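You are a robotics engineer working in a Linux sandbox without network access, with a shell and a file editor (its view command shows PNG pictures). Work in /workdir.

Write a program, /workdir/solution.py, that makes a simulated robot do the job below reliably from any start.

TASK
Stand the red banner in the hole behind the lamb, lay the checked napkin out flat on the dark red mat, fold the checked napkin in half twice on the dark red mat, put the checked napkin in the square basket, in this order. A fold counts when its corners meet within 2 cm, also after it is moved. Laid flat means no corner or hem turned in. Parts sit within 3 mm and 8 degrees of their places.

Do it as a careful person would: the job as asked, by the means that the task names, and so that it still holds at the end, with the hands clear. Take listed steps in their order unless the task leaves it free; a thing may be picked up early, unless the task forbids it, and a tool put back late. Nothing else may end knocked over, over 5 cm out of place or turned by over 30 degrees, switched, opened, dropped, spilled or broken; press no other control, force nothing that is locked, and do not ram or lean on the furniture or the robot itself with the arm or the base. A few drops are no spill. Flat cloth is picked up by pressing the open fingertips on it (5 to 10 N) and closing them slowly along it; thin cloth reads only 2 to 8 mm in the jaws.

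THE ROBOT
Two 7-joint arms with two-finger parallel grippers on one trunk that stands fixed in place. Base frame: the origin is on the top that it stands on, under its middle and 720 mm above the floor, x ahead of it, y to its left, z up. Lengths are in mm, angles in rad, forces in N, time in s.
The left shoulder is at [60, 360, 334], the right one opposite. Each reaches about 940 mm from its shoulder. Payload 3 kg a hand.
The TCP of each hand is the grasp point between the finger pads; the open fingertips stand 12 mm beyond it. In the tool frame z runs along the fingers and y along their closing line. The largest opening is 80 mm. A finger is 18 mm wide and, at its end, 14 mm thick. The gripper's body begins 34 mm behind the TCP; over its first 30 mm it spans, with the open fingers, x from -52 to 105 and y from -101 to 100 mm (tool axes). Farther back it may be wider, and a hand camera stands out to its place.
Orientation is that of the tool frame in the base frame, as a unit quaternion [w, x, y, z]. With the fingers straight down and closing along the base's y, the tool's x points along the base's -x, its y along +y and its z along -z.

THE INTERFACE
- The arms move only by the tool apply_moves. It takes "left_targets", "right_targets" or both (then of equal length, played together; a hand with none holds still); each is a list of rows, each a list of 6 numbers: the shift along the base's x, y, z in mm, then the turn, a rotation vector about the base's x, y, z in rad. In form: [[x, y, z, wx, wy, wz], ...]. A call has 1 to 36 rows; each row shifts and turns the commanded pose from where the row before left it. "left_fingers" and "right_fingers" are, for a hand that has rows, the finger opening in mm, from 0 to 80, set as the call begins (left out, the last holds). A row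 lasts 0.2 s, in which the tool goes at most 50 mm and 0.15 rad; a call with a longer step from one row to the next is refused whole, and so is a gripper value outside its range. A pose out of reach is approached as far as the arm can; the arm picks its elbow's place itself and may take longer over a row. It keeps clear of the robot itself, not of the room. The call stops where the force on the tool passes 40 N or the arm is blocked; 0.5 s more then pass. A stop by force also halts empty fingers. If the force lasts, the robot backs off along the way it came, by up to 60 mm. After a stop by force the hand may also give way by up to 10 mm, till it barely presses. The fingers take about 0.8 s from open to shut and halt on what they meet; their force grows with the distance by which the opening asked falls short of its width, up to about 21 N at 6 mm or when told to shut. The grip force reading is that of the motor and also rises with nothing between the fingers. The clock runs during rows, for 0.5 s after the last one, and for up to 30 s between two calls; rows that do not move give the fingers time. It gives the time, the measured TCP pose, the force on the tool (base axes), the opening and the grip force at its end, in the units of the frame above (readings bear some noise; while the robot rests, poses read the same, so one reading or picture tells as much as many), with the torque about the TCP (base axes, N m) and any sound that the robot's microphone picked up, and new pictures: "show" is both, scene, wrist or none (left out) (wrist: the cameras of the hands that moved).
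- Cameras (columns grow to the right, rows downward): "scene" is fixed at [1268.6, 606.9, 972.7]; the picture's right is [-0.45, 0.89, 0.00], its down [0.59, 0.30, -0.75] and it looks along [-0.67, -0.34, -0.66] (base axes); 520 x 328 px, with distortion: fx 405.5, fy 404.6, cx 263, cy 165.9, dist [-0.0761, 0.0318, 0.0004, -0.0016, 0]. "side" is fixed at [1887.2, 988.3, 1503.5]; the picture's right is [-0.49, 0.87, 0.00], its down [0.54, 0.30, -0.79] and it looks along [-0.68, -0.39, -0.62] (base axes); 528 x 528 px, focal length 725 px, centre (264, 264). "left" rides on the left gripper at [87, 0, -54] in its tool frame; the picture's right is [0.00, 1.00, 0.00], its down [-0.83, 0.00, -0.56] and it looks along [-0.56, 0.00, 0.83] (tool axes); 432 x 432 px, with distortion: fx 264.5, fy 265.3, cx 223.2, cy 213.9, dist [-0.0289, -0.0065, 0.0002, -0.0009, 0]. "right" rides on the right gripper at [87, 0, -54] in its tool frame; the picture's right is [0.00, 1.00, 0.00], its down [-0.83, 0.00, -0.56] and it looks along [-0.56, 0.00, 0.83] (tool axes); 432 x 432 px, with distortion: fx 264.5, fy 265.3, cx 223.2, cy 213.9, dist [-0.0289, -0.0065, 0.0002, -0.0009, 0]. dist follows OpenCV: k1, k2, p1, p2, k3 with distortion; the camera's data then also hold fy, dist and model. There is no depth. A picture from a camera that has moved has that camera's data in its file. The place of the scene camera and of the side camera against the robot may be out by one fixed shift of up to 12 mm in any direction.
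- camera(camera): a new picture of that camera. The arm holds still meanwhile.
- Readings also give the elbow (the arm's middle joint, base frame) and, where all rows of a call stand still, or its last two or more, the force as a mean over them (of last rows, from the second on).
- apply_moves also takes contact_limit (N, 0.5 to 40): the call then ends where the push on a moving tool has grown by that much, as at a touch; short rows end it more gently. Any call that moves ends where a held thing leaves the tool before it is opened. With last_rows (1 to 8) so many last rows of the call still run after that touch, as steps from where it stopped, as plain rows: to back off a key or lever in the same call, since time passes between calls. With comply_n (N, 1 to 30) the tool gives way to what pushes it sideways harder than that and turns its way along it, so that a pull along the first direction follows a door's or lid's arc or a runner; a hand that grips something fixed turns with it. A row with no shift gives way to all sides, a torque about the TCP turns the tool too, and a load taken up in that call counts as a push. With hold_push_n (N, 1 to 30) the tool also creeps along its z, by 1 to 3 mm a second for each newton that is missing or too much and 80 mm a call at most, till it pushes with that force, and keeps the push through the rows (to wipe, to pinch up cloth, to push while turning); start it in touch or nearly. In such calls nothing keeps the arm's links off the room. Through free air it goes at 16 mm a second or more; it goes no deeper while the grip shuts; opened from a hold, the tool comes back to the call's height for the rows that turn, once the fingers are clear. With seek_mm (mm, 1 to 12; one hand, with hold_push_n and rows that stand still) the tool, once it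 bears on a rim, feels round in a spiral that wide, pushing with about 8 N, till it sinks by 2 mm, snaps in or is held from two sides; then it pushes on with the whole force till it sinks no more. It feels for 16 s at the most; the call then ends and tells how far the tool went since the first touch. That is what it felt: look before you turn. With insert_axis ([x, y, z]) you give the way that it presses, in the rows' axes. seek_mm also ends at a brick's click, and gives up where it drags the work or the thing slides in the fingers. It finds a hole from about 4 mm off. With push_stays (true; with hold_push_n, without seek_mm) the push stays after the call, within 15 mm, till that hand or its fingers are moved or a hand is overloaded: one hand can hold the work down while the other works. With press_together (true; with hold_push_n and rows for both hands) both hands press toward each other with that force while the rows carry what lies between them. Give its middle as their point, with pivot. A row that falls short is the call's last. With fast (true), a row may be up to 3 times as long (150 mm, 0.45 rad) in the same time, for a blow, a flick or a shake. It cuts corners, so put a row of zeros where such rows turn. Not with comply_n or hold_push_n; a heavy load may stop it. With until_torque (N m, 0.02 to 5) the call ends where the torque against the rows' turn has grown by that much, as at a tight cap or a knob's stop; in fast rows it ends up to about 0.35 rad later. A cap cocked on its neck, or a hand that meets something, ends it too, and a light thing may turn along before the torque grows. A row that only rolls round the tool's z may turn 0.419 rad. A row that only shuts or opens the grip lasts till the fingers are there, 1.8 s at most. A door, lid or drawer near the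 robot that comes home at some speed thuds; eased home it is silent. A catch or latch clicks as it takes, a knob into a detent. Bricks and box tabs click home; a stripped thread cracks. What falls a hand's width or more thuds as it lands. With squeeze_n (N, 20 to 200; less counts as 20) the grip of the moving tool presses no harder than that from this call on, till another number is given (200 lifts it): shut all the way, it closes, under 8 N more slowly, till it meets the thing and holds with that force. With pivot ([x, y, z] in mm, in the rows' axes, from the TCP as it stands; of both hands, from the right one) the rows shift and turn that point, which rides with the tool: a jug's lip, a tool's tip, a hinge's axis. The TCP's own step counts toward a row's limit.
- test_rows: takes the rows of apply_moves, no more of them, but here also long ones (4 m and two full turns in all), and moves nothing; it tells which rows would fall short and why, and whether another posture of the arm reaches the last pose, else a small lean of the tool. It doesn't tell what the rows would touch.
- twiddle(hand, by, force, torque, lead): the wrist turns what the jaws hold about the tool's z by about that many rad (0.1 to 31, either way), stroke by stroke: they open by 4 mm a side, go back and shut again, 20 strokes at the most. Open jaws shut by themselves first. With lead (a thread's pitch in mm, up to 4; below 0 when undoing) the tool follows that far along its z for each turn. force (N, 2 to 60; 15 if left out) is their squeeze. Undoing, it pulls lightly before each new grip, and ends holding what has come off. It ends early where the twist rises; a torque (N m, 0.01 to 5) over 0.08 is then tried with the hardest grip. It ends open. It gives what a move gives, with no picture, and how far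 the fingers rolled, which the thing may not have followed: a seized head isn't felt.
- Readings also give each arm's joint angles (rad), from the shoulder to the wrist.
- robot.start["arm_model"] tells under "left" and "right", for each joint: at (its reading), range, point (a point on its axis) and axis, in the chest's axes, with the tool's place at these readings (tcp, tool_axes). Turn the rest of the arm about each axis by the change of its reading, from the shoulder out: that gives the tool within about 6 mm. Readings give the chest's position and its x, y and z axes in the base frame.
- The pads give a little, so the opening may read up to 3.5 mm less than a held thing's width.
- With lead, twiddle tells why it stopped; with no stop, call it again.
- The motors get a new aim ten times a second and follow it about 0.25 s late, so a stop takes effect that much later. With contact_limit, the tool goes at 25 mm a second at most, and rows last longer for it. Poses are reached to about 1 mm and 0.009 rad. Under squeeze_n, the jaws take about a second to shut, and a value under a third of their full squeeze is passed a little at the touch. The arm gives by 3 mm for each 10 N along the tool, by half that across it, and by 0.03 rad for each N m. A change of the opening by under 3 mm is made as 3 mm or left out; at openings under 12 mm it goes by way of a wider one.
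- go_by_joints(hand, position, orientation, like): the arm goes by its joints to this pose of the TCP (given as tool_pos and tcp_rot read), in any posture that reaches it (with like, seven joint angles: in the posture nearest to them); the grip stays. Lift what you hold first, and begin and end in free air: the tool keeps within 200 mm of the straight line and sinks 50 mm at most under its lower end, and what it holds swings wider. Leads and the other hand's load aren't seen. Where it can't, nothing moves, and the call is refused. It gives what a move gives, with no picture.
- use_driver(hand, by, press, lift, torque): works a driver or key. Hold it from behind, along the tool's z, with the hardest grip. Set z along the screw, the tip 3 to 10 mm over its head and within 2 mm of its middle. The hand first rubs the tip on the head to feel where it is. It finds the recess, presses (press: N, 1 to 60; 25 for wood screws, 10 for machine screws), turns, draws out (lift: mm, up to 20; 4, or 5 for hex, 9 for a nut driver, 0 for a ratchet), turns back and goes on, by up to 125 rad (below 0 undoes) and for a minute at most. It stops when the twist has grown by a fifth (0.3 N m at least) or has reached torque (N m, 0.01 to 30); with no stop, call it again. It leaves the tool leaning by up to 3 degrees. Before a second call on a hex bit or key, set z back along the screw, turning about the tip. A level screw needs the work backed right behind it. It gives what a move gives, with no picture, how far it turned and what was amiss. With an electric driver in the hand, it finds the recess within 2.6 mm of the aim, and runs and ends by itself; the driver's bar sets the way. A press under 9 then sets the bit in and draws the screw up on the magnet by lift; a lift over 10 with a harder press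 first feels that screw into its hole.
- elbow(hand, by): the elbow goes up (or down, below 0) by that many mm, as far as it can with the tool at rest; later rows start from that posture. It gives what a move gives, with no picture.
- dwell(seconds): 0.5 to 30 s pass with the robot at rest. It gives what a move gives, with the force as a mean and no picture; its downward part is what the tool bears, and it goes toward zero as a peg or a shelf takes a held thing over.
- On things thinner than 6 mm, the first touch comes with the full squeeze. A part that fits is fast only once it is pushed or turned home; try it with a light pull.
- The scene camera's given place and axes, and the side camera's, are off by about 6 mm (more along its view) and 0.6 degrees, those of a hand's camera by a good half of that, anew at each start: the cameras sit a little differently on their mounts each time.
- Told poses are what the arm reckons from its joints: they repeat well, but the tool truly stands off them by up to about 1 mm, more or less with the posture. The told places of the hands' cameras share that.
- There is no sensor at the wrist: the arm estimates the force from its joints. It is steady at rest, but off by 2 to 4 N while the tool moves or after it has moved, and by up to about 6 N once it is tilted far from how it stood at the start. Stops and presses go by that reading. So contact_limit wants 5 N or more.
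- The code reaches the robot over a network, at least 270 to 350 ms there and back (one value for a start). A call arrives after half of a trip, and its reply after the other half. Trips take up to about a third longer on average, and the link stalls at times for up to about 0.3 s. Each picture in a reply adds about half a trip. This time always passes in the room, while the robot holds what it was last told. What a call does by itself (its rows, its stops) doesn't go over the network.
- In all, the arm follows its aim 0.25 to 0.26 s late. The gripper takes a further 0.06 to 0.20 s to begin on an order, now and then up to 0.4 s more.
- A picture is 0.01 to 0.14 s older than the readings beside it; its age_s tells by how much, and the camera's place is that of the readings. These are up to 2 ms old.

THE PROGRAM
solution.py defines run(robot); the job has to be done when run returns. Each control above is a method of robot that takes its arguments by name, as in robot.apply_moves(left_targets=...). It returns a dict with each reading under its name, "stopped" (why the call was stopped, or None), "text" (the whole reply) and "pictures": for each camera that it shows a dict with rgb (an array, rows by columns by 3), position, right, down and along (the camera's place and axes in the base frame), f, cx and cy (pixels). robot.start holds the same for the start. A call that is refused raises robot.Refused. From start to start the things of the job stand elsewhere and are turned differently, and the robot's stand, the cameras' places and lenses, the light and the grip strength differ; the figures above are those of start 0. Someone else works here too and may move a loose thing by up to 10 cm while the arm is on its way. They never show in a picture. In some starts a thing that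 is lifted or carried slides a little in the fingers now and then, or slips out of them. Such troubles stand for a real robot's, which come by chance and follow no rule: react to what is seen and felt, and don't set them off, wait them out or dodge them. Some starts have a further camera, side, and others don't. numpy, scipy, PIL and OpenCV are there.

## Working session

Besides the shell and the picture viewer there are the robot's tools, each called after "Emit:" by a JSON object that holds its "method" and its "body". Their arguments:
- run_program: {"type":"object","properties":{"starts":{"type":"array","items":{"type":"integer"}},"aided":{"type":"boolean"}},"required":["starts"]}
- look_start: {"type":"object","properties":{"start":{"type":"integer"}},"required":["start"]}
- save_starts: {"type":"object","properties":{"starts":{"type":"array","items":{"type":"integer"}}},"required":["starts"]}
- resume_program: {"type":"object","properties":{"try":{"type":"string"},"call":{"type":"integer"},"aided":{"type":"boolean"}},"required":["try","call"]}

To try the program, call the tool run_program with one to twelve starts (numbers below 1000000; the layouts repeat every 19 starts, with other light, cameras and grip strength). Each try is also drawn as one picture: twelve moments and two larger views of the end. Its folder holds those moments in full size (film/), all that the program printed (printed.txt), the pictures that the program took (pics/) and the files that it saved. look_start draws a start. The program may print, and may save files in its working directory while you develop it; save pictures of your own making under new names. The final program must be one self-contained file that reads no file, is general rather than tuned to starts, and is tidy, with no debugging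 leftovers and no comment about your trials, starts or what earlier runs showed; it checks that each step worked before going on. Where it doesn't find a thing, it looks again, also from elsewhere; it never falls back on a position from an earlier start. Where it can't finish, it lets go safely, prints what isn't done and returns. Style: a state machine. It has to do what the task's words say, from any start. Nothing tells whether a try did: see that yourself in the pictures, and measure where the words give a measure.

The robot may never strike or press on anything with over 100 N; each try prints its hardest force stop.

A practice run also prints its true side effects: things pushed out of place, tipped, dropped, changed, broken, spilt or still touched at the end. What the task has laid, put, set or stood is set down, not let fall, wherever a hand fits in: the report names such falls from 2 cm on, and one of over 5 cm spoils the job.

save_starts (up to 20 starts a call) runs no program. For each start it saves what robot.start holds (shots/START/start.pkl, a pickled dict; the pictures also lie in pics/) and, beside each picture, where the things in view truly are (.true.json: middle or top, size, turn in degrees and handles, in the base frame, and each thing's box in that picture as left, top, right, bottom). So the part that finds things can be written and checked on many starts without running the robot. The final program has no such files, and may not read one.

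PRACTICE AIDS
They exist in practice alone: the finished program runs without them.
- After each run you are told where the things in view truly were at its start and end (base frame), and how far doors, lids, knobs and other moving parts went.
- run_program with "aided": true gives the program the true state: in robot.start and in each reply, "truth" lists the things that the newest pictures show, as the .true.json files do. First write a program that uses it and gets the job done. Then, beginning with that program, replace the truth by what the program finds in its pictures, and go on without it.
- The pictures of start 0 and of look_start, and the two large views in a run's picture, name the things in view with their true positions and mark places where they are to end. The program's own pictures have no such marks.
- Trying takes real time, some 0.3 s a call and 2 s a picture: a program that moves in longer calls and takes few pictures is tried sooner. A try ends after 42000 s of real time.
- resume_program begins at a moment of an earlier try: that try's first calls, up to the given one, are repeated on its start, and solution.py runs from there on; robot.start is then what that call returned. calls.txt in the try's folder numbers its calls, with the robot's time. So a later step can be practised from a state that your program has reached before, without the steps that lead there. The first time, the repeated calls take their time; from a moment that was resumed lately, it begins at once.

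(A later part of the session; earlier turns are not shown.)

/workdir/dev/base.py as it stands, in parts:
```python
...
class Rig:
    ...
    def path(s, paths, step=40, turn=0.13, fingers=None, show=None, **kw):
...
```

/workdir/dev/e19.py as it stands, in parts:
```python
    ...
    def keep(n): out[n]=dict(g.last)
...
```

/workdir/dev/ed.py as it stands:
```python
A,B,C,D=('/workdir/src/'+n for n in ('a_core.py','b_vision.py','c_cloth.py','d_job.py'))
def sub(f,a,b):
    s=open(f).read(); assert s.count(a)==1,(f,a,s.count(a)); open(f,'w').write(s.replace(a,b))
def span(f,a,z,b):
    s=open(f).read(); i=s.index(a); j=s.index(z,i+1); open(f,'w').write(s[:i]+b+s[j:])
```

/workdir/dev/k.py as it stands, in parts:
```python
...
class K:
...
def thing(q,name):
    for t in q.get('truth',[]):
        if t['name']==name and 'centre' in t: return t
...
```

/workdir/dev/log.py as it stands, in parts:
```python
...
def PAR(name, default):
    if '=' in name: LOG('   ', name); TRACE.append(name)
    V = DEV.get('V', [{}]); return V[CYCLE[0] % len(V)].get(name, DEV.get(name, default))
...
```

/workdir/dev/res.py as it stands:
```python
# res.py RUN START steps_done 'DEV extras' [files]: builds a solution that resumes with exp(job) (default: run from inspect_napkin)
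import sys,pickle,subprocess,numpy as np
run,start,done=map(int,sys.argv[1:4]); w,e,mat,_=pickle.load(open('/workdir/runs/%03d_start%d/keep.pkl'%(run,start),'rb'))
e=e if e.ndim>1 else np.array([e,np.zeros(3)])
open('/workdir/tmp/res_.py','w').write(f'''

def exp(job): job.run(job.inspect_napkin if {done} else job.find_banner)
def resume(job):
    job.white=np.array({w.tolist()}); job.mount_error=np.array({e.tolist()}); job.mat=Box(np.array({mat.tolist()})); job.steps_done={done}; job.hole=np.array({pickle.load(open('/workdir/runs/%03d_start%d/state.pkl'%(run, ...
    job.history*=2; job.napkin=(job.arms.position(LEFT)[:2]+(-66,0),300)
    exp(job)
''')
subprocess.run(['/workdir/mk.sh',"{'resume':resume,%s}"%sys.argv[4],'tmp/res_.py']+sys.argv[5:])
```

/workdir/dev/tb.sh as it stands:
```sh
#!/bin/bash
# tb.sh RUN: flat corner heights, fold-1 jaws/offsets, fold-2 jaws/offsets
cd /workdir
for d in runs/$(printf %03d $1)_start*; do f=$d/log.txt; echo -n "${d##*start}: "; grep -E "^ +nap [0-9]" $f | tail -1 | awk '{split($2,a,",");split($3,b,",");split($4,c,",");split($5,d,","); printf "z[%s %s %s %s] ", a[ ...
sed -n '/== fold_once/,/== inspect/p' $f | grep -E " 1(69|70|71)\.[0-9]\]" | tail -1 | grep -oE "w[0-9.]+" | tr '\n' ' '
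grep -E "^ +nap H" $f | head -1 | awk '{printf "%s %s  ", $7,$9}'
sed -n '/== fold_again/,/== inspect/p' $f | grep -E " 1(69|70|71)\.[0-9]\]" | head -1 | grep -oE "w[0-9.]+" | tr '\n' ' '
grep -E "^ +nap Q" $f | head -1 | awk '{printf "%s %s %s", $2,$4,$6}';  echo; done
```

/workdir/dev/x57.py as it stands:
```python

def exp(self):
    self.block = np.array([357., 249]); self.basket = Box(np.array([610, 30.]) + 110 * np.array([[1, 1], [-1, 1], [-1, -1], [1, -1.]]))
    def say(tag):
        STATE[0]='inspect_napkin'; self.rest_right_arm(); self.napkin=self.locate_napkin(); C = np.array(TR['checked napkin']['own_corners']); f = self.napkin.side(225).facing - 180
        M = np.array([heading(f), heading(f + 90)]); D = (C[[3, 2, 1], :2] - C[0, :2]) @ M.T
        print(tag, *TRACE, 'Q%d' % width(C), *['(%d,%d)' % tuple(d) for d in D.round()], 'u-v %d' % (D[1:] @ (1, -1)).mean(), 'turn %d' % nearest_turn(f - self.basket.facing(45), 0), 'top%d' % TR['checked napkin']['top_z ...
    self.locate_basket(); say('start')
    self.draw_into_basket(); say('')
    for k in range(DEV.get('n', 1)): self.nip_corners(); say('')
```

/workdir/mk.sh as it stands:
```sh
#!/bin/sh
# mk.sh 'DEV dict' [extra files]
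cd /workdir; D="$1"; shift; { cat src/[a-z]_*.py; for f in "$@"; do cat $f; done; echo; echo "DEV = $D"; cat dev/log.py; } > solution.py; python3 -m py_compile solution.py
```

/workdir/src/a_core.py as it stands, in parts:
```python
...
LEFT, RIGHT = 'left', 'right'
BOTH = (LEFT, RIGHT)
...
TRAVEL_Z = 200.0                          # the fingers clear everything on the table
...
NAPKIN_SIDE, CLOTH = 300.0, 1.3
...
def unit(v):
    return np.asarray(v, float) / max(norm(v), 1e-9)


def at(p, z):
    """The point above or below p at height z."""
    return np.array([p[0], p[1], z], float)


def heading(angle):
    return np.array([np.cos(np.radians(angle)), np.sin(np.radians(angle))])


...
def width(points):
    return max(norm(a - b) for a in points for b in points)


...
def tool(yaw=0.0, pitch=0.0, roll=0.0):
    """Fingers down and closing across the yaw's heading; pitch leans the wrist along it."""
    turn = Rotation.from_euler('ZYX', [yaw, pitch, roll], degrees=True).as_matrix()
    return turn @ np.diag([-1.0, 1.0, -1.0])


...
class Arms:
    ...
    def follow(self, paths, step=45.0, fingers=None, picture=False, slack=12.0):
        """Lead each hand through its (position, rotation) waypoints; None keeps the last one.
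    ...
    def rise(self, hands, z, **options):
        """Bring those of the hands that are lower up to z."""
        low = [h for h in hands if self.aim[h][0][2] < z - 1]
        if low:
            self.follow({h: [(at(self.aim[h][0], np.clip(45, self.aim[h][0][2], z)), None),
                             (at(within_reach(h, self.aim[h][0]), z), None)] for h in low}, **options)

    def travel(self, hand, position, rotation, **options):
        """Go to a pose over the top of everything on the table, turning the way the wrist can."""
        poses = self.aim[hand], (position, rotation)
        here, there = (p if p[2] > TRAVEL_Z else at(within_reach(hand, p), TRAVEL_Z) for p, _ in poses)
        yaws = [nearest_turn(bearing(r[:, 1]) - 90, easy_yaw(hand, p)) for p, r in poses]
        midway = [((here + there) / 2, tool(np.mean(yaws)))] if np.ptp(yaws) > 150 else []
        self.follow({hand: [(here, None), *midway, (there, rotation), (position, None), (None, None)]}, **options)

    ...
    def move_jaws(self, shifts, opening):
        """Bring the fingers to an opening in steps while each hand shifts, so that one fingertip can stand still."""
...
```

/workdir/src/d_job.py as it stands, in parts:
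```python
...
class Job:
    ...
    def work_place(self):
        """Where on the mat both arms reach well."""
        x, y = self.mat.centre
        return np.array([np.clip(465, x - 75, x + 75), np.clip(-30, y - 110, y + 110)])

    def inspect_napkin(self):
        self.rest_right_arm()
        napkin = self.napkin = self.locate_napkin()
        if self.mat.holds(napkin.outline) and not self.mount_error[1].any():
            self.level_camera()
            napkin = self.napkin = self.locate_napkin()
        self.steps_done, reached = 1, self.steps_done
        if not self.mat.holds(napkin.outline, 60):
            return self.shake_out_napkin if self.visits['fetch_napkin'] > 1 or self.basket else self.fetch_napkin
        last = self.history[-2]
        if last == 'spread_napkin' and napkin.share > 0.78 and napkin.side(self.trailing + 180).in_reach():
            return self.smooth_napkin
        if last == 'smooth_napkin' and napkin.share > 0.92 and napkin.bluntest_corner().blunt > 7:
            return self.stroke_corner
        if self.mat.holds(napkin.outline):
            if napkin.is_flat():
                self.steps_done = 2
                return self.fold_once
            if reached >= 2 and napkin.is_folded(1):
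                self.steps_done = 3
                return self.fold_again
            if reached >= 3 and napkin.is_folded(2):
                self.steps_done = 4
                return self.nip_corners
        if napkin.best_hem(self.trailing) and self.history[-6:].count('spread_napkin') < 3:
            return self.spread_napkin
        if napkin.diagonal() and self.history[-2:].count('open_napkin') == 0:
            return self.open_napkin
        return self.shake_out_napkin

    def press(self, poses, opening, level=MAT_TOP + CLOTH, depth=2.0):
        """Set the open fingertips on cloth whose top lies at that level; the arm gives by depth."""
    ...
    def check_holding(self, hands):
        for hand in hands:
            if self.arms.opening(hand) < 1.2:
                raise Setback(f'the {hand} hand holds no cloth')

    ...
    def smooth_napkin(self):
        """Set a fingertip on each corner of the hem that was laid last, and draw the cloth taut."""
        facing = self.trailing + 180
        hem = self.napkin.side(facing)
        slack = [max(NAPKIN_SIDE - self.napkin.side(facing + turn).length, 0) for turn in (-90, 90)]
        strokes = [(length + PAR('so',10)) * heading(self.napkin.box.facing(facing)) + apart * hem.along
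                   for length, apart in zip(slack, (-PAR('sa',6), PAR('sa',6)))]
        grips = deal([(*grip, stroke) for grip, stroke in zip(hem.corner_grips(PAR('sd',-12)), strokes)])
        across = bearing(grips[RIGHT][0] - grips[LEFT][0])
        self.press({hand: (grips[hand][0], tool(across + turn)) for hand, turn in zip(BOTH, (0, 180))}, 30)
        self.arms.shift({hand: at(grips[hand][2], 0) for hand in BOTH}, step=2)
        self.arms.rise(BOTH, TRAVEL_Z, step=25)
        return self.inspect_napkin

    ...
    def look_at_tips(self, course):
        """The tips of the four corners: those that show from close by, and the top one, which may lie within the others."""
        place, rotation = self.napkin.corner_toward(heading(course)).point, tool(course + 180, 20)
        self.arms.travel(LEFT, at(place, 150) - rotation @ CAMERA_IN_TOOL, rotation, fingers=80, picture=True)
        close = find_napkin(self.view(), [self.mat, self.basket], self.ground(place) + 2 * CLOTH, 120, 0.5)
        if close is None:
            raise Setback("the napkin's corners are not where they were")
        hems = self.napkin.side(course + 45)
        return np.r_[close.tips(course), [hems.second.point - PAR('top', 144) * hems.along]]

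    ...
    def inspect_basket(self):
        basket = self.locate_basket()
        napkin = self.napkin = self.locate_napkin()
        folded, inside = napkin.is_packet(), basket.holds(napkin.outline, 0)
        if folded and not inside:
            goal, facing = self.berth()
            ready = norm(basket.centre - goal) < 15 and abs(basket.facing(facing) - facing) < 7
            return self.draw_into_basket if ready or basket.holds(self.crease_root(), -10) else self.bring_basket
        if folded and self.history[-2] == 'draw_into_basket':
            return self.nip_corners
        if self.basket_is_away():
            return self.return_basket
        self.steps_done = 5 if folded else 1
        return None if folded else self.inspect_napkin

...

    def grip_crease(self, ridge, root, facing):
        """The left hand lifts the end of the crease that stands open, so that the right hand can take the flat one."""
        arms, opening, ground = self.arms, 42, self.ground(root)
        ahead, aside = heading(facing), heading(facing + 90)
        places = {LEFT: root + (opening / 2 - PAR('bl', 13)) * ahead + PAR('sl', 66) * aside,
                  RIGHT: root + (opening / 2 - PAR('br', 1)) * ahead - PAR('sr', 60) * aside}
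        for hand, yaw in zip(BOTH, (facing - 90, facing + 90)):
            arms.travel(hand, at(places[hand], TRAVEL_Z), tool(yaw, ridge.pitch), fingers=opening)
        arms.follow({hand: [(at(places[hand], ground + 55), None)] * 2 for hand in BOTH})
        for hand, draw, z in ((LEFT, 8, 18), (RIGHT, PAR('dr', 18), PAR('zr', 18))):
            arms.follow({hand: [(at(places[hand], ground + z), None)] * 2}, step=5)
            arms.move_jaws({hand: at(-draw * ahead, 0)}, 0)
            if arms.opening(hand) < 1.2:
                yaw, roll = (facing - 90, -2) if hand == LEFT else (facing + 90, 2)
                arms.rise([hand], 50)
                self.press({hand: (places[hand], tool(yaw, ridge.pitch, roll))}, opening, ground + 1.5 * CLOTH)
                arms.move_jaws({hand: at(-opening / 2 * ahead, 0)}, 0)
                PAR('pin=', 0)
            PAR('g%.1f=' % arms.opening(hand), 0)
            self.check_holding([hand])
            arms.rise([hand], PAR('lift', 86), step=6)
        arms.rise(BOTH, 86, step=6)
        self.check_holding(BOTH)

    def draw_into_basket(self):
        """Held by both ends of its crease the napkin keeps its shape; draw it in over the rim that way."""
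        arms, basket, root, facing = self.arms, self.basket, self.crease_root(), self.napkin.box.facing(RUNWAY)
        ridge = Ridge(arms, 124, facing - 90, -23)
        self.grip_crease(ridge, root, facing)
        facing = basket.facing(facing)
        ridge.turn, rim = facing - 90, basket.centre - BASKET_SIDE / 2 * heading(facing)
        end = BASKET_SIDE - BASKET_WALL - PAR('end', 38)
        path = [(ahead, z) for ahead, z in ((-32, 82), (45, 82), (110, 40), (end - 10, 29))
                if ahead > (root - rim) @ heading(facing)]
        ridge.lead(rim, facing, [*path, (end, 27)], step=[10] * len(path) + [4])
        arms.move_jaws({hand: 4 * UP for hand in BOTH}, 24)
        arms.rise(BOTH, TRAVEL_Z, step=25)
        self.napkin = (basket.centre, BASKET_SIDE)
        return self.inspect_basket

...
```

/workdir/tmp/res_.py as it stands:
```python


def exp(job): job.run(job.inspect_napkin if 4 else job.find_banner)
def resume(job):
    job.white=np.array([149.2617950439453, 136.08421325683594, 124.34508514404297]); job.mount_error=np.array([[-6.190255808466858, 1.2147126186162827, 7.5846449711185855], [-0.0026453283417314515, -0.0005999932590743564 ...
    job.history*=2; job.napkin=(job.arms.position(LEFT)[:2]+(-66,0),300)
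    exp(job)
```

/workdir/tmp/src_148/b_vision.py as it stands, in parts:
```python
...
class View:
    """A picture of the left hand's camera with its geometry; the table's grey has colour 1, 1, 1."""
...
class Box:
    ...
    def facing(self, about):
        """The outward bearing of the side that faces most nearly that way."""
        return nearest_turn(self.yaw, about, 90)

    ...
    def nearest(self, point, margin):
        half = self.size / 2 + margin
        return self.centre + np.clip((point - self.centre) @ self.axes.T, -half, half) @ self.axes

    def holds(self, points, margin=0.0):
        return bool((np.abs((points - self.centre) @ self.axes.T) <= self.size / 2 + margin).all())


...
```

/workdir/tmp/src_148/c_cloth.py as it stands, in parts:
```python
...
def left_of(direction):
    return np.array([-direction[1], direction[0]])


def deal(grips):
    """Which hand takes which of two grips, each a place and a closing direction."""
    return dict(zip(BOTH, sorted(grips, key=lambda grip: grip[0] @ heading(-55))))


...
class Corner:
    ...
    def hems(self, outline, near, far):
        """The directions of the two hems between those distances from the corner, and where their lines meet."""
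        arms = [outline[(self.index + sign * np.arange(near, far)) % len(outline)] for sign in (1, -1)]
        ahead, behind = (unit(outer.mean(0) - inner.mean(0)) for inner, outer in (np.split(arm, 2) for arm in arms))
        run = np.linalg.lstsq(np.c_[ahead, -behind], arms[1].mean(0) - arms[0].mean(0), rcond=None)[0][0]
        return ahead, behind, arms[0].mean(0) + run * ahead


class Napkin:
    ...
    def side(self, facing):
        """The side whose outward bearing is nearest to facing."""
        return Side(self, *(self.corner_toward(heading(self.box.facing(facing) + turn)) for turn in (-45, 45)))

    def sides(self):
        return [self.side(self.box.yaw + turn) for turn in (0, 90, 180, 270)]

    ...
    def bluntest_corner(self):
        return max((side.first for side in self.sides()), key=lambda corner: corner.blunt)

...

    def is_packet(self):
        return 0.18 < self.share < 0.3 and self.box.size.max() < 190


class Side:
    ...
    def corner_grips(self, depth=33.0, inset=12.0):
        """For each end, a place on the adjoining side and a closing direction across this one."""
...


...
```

View /workdir/tmp/m.png

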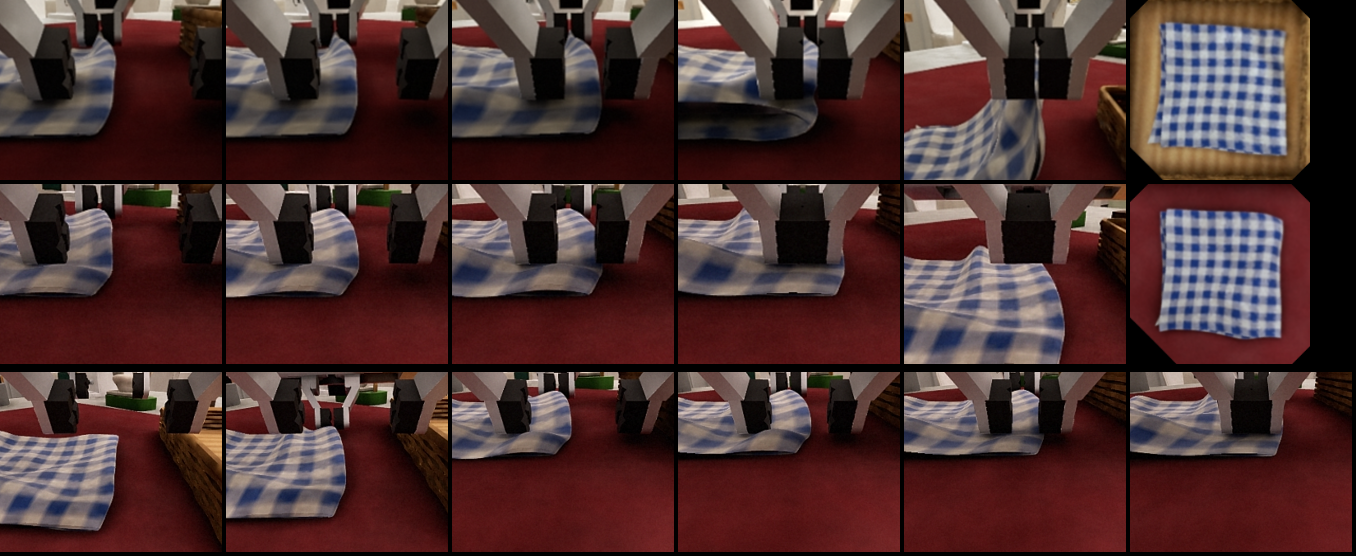

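```bash
cd /workdir; dev/tb.sh 148; cat > dev/e38.py <<'EOF'
from ed import *
span(D,"    def grip_crease(","    def draw_into_basket(",'''    def grip_crease(self, ridge, root, facing):
        """Take both ends of the crease: one fingertip holds the cloth down while the other turns the crease up."""
        arms, opening, ground = self.arms, 42, self.ground(root)
        ahead, aside = heading(facing), heading(facing + 90)
        places = {LEFT: root + (opening / 2 - PAR('bl', 13)) * ahead + PAR('sl', 66) * aside,
                  RIGHT: root + (opening / 2 - PAR('br', 3)) * ahead - PAR('sr', 60) * aside}
        yaws, rolls, draws = (dict(zip(BOTH, pair)) for pair in ((facing - 90, facing + 90), (-2, 2), (8, 18)))

        def grip(hand, pressing=False):
            arms.rise([hand], 50)
            if pressing:
                pose = places[hand] - PAR('pb', 10) * ahead, tool(yaws[hand], ridge.pitch, rolls[hand])
                self.press({hand: pose}, opening, ground + 1.5 * CLOTH)
            else:
                arms.follow({hand: [(at(places[hand], ground + z), None) for z in (46, 18, 18)]}, step=5, fingers=opening)
            arms.move_jaws({hand: at(-draws[hand] * ahead, 0)}, 0)
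            PAR('%s%.1f=' % ('p' if pressing else 'g', arms.opening(hand)), 0)
            return arms.opening(hand) > 1.2

        for hand in BOTH:
            arms.travel(hand, at(places[hand], TRAVEL_Z), tool(yaws[hand], ridge.pitch), fingers=opening)
        arms.follow({hand: [(at(places[hand], ground + 55), None)] * 2 for hand in BOTH})
        if not grip(LEFT):
            grip(LEFT, pressing=True)
        self.check_holding([LEFT])
        if not grip(RIGHT):
            arms.rise([LEFT], 86, step=6)
            if not grip(RIGHT):
                grip(RIGHT, pressing=True)
        arms.rise(BOTH, 86, step=6)
        self.check_holding(BOTH)

''')
EOF
(cd dev; PYTHONPATH=. python3 e38.py); python3 dev/res.py 148 254 4 "'n':1" dev/x57.py
```

```text
251: z[5 14 5 5] w2.0 w2.0 (-11,-5,0) (-8,-5,-6)  w2.6 w1.9 Q23 top19 (-2,-6,1)(-10,-21,3)(-4,-19,11)
252: z[5 5 10 5] w2.1 w2.1 (-6,-8,0) (-6,-2,0)  w2.8 w1.8 Q22 top35 (-6,-12,0)(-10,-20,1)(-5,-18,2)
253: z[5 5 5 5] w2.0 w2.2 (-7,-7,0) (-4,-2,0)  w3.7 w1.8 Q30 top32 (-9,-13,0)(-17,-25,2)(-11,-21,2)
254: z[5 5 5 5] w1.9 w2.2 (-5,-9,0) (-4,-1,-1)  w2.7 w1.8 Q25 top28 (-4,-12,1)(-11,-23,2)(-6,-20,3)
255: z[5 6 5 5] w2.0 w2.0 (-8,-6,0) (-5,-3,-1)  w2.9 w1.7 Q18 top33 (-4,-7,0)(-8,-16,1)(-6,-17,3)
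256: z[5 5 5 5] w2.2 w2.2 (-6,-8,0) (-2,-1,-1)  w3.1 w2.0 Q22 top21 (-4,-9,1)(-8,-21,1)(-4,-20,4)
257: z[5 5 5 5] 
258: z[5 5 12 5] w2.0 w2.0 (-7,-7,0) (-6,-2,-1)  w3.6 w1.8 Q19 top33 (-4,-9,1)(-10,-17,1)(-6,-16,3)
```

Emit:
{"method": "resume_program", "body": {"try": "148_start254", "call": 105, "aided": true}}

```text
start 254: the program ran to its end; ended at 451 s after 33 calls; force stops 0; side effects: napkin basket was pushed out of place; picture: runs/160_start254/film.png
truly, at the start (base frame, mm): plaster lamb middle [273.0, 198.0, 40.0], turned 173.0 degrees; easter banner middle [403.0, 216.0, 73.0], turned -95.0 degrees; checked napkin middle [599.0, 322.0, 11.0], its own corners [[504.0, 440.0, 1.0], [507.0, 224.0, 1.0], [690.0, 192.0, 1.0], [683.0, 427.0, 1.0]], 48% lying open; dark red mat top [402.0, -154.0, 4.0], turned -90.0 degrees; square basket top [361.0, 413.0, 5.0], turned -90.0 degrees; square basket middle [361.0, 413.0, 15.0], turned -90.0 degrees; banner block middle [405.0, 243.0, 12.0], turned -95.0 degrees; dark red mat middle [402.0, -154.0, 2.0], turned -90.0 degrees
truly, at the end (base frame, mm): plaster lamb middle [273.0, 198.0, 40.0], turned 173.0 degrees; easter banner middle [339.0, 176.0, 71.0], turned -39.0 degrees; checked napkin middle [612.0, 36.0, 13.0], its own corners [[512.0, 62.0, 13.0], [516.0, 37.0, 22.0], [518.0, 38.0, 19.0], [514.0, 43.0, 10.0]], 28% lying open; dark red mat top [402.0, -154.0, 4.0], turned -90.0 degrees; square basket top [612.0, 37.0, 9.0], turned -137.0 degrees; square basket middle [612.0, 37.0, 19.0], turned -137.0 degrees; small t-shirt middle [369.0, -584.0, 52.0], its own corners (two of the hem, then the upper outer ends) [[479.0, -559.0, 55.0], [476.0, -634.0, 49.0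], [397.0, -651.0, 51.0], [400.0, -521.0, 52.0]], the middle of its top edge [480.0, -582.0, 51.0], 29% lying open; folded t-shirt middle [376.0, -582.0, 31.0], turned -89.0 degrees; folded t-shirt middle [387.0, -589.0, 10.0], turned -91.0 degrees; dark red mat middle [402.0, -154.0, 2.0], turned -90.0 degrees; banner block middle [403.0, 242.0, 12.0], turned -94.0 degrees
start Q9 (-2,-5) (-5,-8) (-6,-7) u-v 2 turn -1 top22
 g4.0= g0.0= g6.5= draw Ur Q18 (0,-10) (-3,-18) (-4,-18) u-v 14 turn 2 top30
 e26/0=0.28/19 nip_ Q26 (-9,-17) (-8,-23) (-10,-23) u-v 13 turn -10 top29
t=451 real 201
```

```bash
cd /workdir/dev; cat > nt.py <<'EOF'
# nt.py FIRST: nips: corners (ahead, aside) relative to the pads' middle before -> (ahead, aside, z) after
from k import *
import re
for d in sorted(glob.glob('/workdir/runs/*_start*')):
    run=int(d.split('/')[-1][:3]); s=int(d.split('start')[1])
    if run<int(sys.argv[1]) or not os.path.exists(d+'/keep.pkl'): continue
    k=K(run,s); L=open(d+'/log.txt').read()
    calls={int(m[1]):(np.array(eval(m[2])),float(m[3])) for m in re.finditer(r'#(\d+) t\d+ l (\[.*?\]) F\[.*?\] w([\d.]+)',L)}
    for m in re.finditer(r'== nip_corners after call (\d+)',L):
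        c=int(m[1]); n,q=[(n,q) for n,st,q in k.keep if n>c][0]
        low=[j for j in range(n+1,n+6) if j in calls and calls[j][0][2]<30 and calls[j][1]<12]
        aft=[q2 for n2,st,q2 in k.keep if low and n2>low[0]+1]
        if not low or not aft: continue
        p,w=calls[low[0]]; v=View(q,k.white,k.err); y=-unit(v.tool_rotation[:2,1]); M=np.array([-left_of(y),y])
        A,B=(np.array(thing(x,'checked napkin')['own_corners'])[[0,3,2,1]] for x in (q,aft[0]))
        print('%d:%d %s Q%d>%d w%.1f'%(run,s,'b' if p[0]>450 else 'm',width(A),width(B),w),' '.join('%d,%d'%tuple(x) for x in ((A-p)[:,:2]@M.T).round()),'=>',' '.join('%d,%d,%d'%(*x,z-B[:,2].min()) for x,z in zip(((B-p)[:,:2]@M.T).round(),B[:,2])))
EOF
python3 nt.py 148
```

```text
Traceback (most recent call last):
  File "/workdir/dev/nt.py", line 2, in <module>
    from k import *
  File "/workdir/dev/k.py", line 4, in <module>
    for f in sorted(glob.glob('/workdir/src/[a-z]_*.py')): exec(open(f).read())
                                                           ~~~~^^^^^^^^^^^^^^^^
  File "<string>", line 12, in <module>
  File "/workdir/dev/nt.py", line 7, in <module>
    k=K(run,s); L=open(d+'/log.txt').read()
      ^
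NameError: name 'K' is not defined
```

```bash
cd /workdir/dev; mv nt.py nips.py; rm -f __pycache__/nt.*; python3 nips.py 148; python3 nips.py 136 | head -14
```

```text
148:251 m Q23>13 w2.2 11,-8 8,-2 3,14 0,8 => 7,-3,6 5,0,4 1,8,0 2,6,2
148:251 b Q19>11 w2.2 14,-3 9,1 4,13 4,10 => 12,9,1 6,11,0 3,15,3 4,16,5
148:252 m Q22>10 w2.8 10,-4 6,9 3,17 1,12 => 8,-7,6 8,1,0 8,3,3 10,3,4
148:252 b Q21>13 w2.3 11,1 2,10 -2,16 -3,17 => 11,3,5 3,7,0 1,7,2 1,10,5
148:253 m Q30>11 w2.0 9,-14 6,2 2,16 1,9 => 6,-8,4 6,-3,1 2,2,0 5,2,2
148:253 b Q26>28 w2.0 10,-1 4,6 -8,19 -5,19 => 9,-8,8 5,0,1 -7,14,0 -4,13,1
148:254 m Q25>9 w3.1 11,-8 5,3 3,16 1,10 => 8,-8,3 6,-3,0 6,1,2 8,1,5
148:254 b Q21>13 w2.9 14,-5 8,4 2,13 4,13 => 17,-1,4 10,3,0 6,5,1 10,6,2
148:255 m Q18>13 w2.6 10,-3 8,5 5,14 2,13 => 7,-4,1 8,1,0 7,9,2 9,8,5
148:255 b Q27>13 w2.9 12,-9 8,2 3,15 1,16 => 13,-5,0 9,2,5 7,3,4 9,6,6
148:256 m Q22>16 w2.8 10,-3 6,6 1,18 -1,14 => 9,-7,8 7,-1,3 7,7,0 9,5,5
148:256 b Q18>14 w2.8 11,-1 8,7 2,15 4,16 => 12,-11,4 8,-6,0 5,-1,0 9,2,10
148:258 m Q19>17 w1.9 10,-1 6,8 5,18 3,14 => 9,-10,0 8,1,3 7,7,1 11,6,5
148:258 b Q44>38 w1.6 17,-18 11,9 7,22 2,23 => 19,-17,0 13,10,1 8,20,0 6,19,4
152:258 b Q44>24 w3.4 34,-16 28,11 24,25 19,26 => 34,-11,10 27,9,0 23,7,3 20,10,8
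152:258 b Q24>18 w3.8 24,-7 16,11 12,9 9,12 => 29,-5,12 22,7,0 19,5,4 17,6,6
152:258 b Q18>17 w3.2 17,-13 12,-1 9,-2 7,0 => 18,-7,11 12,5,0 9,2,5 8,6,5
153:253 b Q26>24 w5.1 19,-4 14,3 1,16 5,16 => 18,0,8 11,4,1 0,15,0 3,14,1
153:253 b Q24>24 w2.9 20,-2 12,2 2,13 5,12 => 20,-10,15 15,-4,6 6,4,0 10,2,2
153:253 b Q24>24 w2.9 15,-10 10,-5 1,3 6,1 => 16,-7,17 13,-1,6 4,6,0 9,5,1
155:253 b Q36>31 w3.7 35,-1 29,5 12,28 14,28 => 35,-5,10 28,-2,9 12,14,0 15,12,7
158:253 b Q18>12 w2.6 22,-4 16,1 11,11 13,11 => 20,0,3 15,4,1 10,7,0 14,10,0
160:254 b Q18>26 w3.1 22,-1 15,6 12,15 13,14 => 16,-31,3 15,-12,0 12,-7,9 14,-6,12
136:236 b Q20>27 w1.8 9,-1 3,-3 -7,-9 -8,9 => 9,8,13 5,1,3 -8,-9,0 -8,9,0
136:236 m Q33>35 w1.8 11,1 2,-12 -11,-24 -7,-10 => 5,6,18 1,2,3 -11,-21,0 -8,-9,0
136:237 b Q19>23 w2.2 10,0 3,-7 -2,-9 -5,10 => 13,0,3 6,1,2 -2,-1,0 -7,12,0
136:237 m Q24>30 w1.8 11,0 1,-10 -7,-16 -8,-9 => 9,8,0 2,-1,0 -9,-16,1 -8,-9,0
136:238 b Q19>22 w1.8 11,1 4,-7 -3,-9 -8,6 => 12,10,5 5,1,1 -5,-3,0 -8,5,0
136:238 m Q15>12 w2.0 12,1 4,-8 3,-10 5,-6 => 14,3,5 8,-1,2 4,-2,1 7,-1,0
136:239 b Q17>22 w1.6 10,0 1,-4 -6,-8 -3,7 => 13,5,7 3,1,4 -6,-4,0 -3,1,0
136:239 m Q47>32 w2.4 25,22 18,-22 17,-25 21,-20 => 29,5,0 19,-23,1 18,-26,0 22,-20,0
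136:240 b Q15>18 w1.8 9,-1 6,-1 -3,-11 -3,2 => 10,0,2 7,-2,3 -6,-9,0 -3,0,0
136:241 b Q23>33 w1.8 9,0 4,-9 -7,-17 -6,4 => 14,9,9 5,0,3 -7,-16,0 -7,2,0
136:241 m Q37>40 w2.2 11,1 0,-14 -13,-28 -11,-7 => 10,9,13 4,1,3 -12,-22,0 -12,-1,1
137:242 b Q17>17 w5.1 87,536 84,547 100,541 100,538 => 87,536,0 84,547,0 100,541,0 100,538,1
137:243 b Q16>16 w4.9 94,533 97,541 110,538 106,535 => 94,533,0 97,541,0 110,538,0 106,535,1
137:244 b Q34>34 w4.9 58,557 49,566 72,552 60,542 => 58,557,0 49,566,0 72,552,2 60,542,22
```

```bash
cd /workdir; cat > dev/e39.py <<'EOF'
from ed import *
sub(D,"PAR('top', 144) * hems.along","NAPKIN_SIDE / 2 * hems.along")
sub(D,"""        folded, inside = napkin.is_packet(), basket.holds(napkin.outline, 0)
""","""        folded, inside = napkin.is_packet(), basket.holds(napkin.outline, 0)
        if folded and self.history[-2] == 'nip_corners' and napkin.overhang() > 13 and self.history[-6:].count('nip_corners') < 3:
            return self.nip_corners
""")
sub(C,"""    def is_packet(self):""","""    def overhang(self):
        \"\"\"By how much the layers of a napkin that is folded twice are shifted against each other.\"\"\"
        return max(side.length for side in self.sides()) - NAPKIN_SIDE / 2

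    def is_packet(self):""")
sub(D,"""        x, y = self.mat.centre
        return np.array([np.clip(465, x - 75, x + 75), np.clip(-30, y - 110, y + 110)])""","""        x, y = self.mat.centre
        return np.array([np.clip(465, x - 62, x + 62), np.clip(-30, y - 110, y + 110)])""")
sub(D,"""        strokes = [(length + PAR('so',10)) * heading(self.napkin.box.facing(facing)) + apart * hem.along
                   for length, apart in zip(slack, (-PAR('sa',6), PAR('sa',6)))]
        grips = deal([(*grip, stroke) for grip, stroke in zip(hem.corner_grips(PAR('sd',-12)), strokes)])
""","""        outward = heading(self.napkin.box.facing(facing))
        strokes = [self.mat.nearest(corner.point + (length + 10) * outward + apart * hem.along, -10) - corner.point
                   for corner, length, apart in zip((hem.first, hem.second), slack, (-6, 6))]
        grips = deal([(*grip, stroke) for grip, stroke in zip(hem.corner_grips(-12), strokes)])
""")
sub(D,"napkin.bluntest_corner().blunt > 7:","7 < napkin.bluntest_corner().blunt < 22:")
EOF
(cd dev; PYTHONPATH=. python3 e39.py); sed -n '/== stroke/,/== inspect/p' runs/148_start257/log.txt | cut -c1-250 | head -5; ./mk.sh "{'stop':{'shake_out_napkin':1,'open_napkin':1,'spread_napkin':3,'draw_into_basket':3}}"
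```

```text
== stroke_corner after call 57
  #58 t190 r [398.4, 66.1, 50.7] F[-2, 0, -1] w0.0 j0.1 
  #59 t197 r [362.3, 92.8, 60.7] F[-1, 0, -2] w0.0 j0.1 
== inspect_napkin after call 59
== stroke_corner after call 87
```

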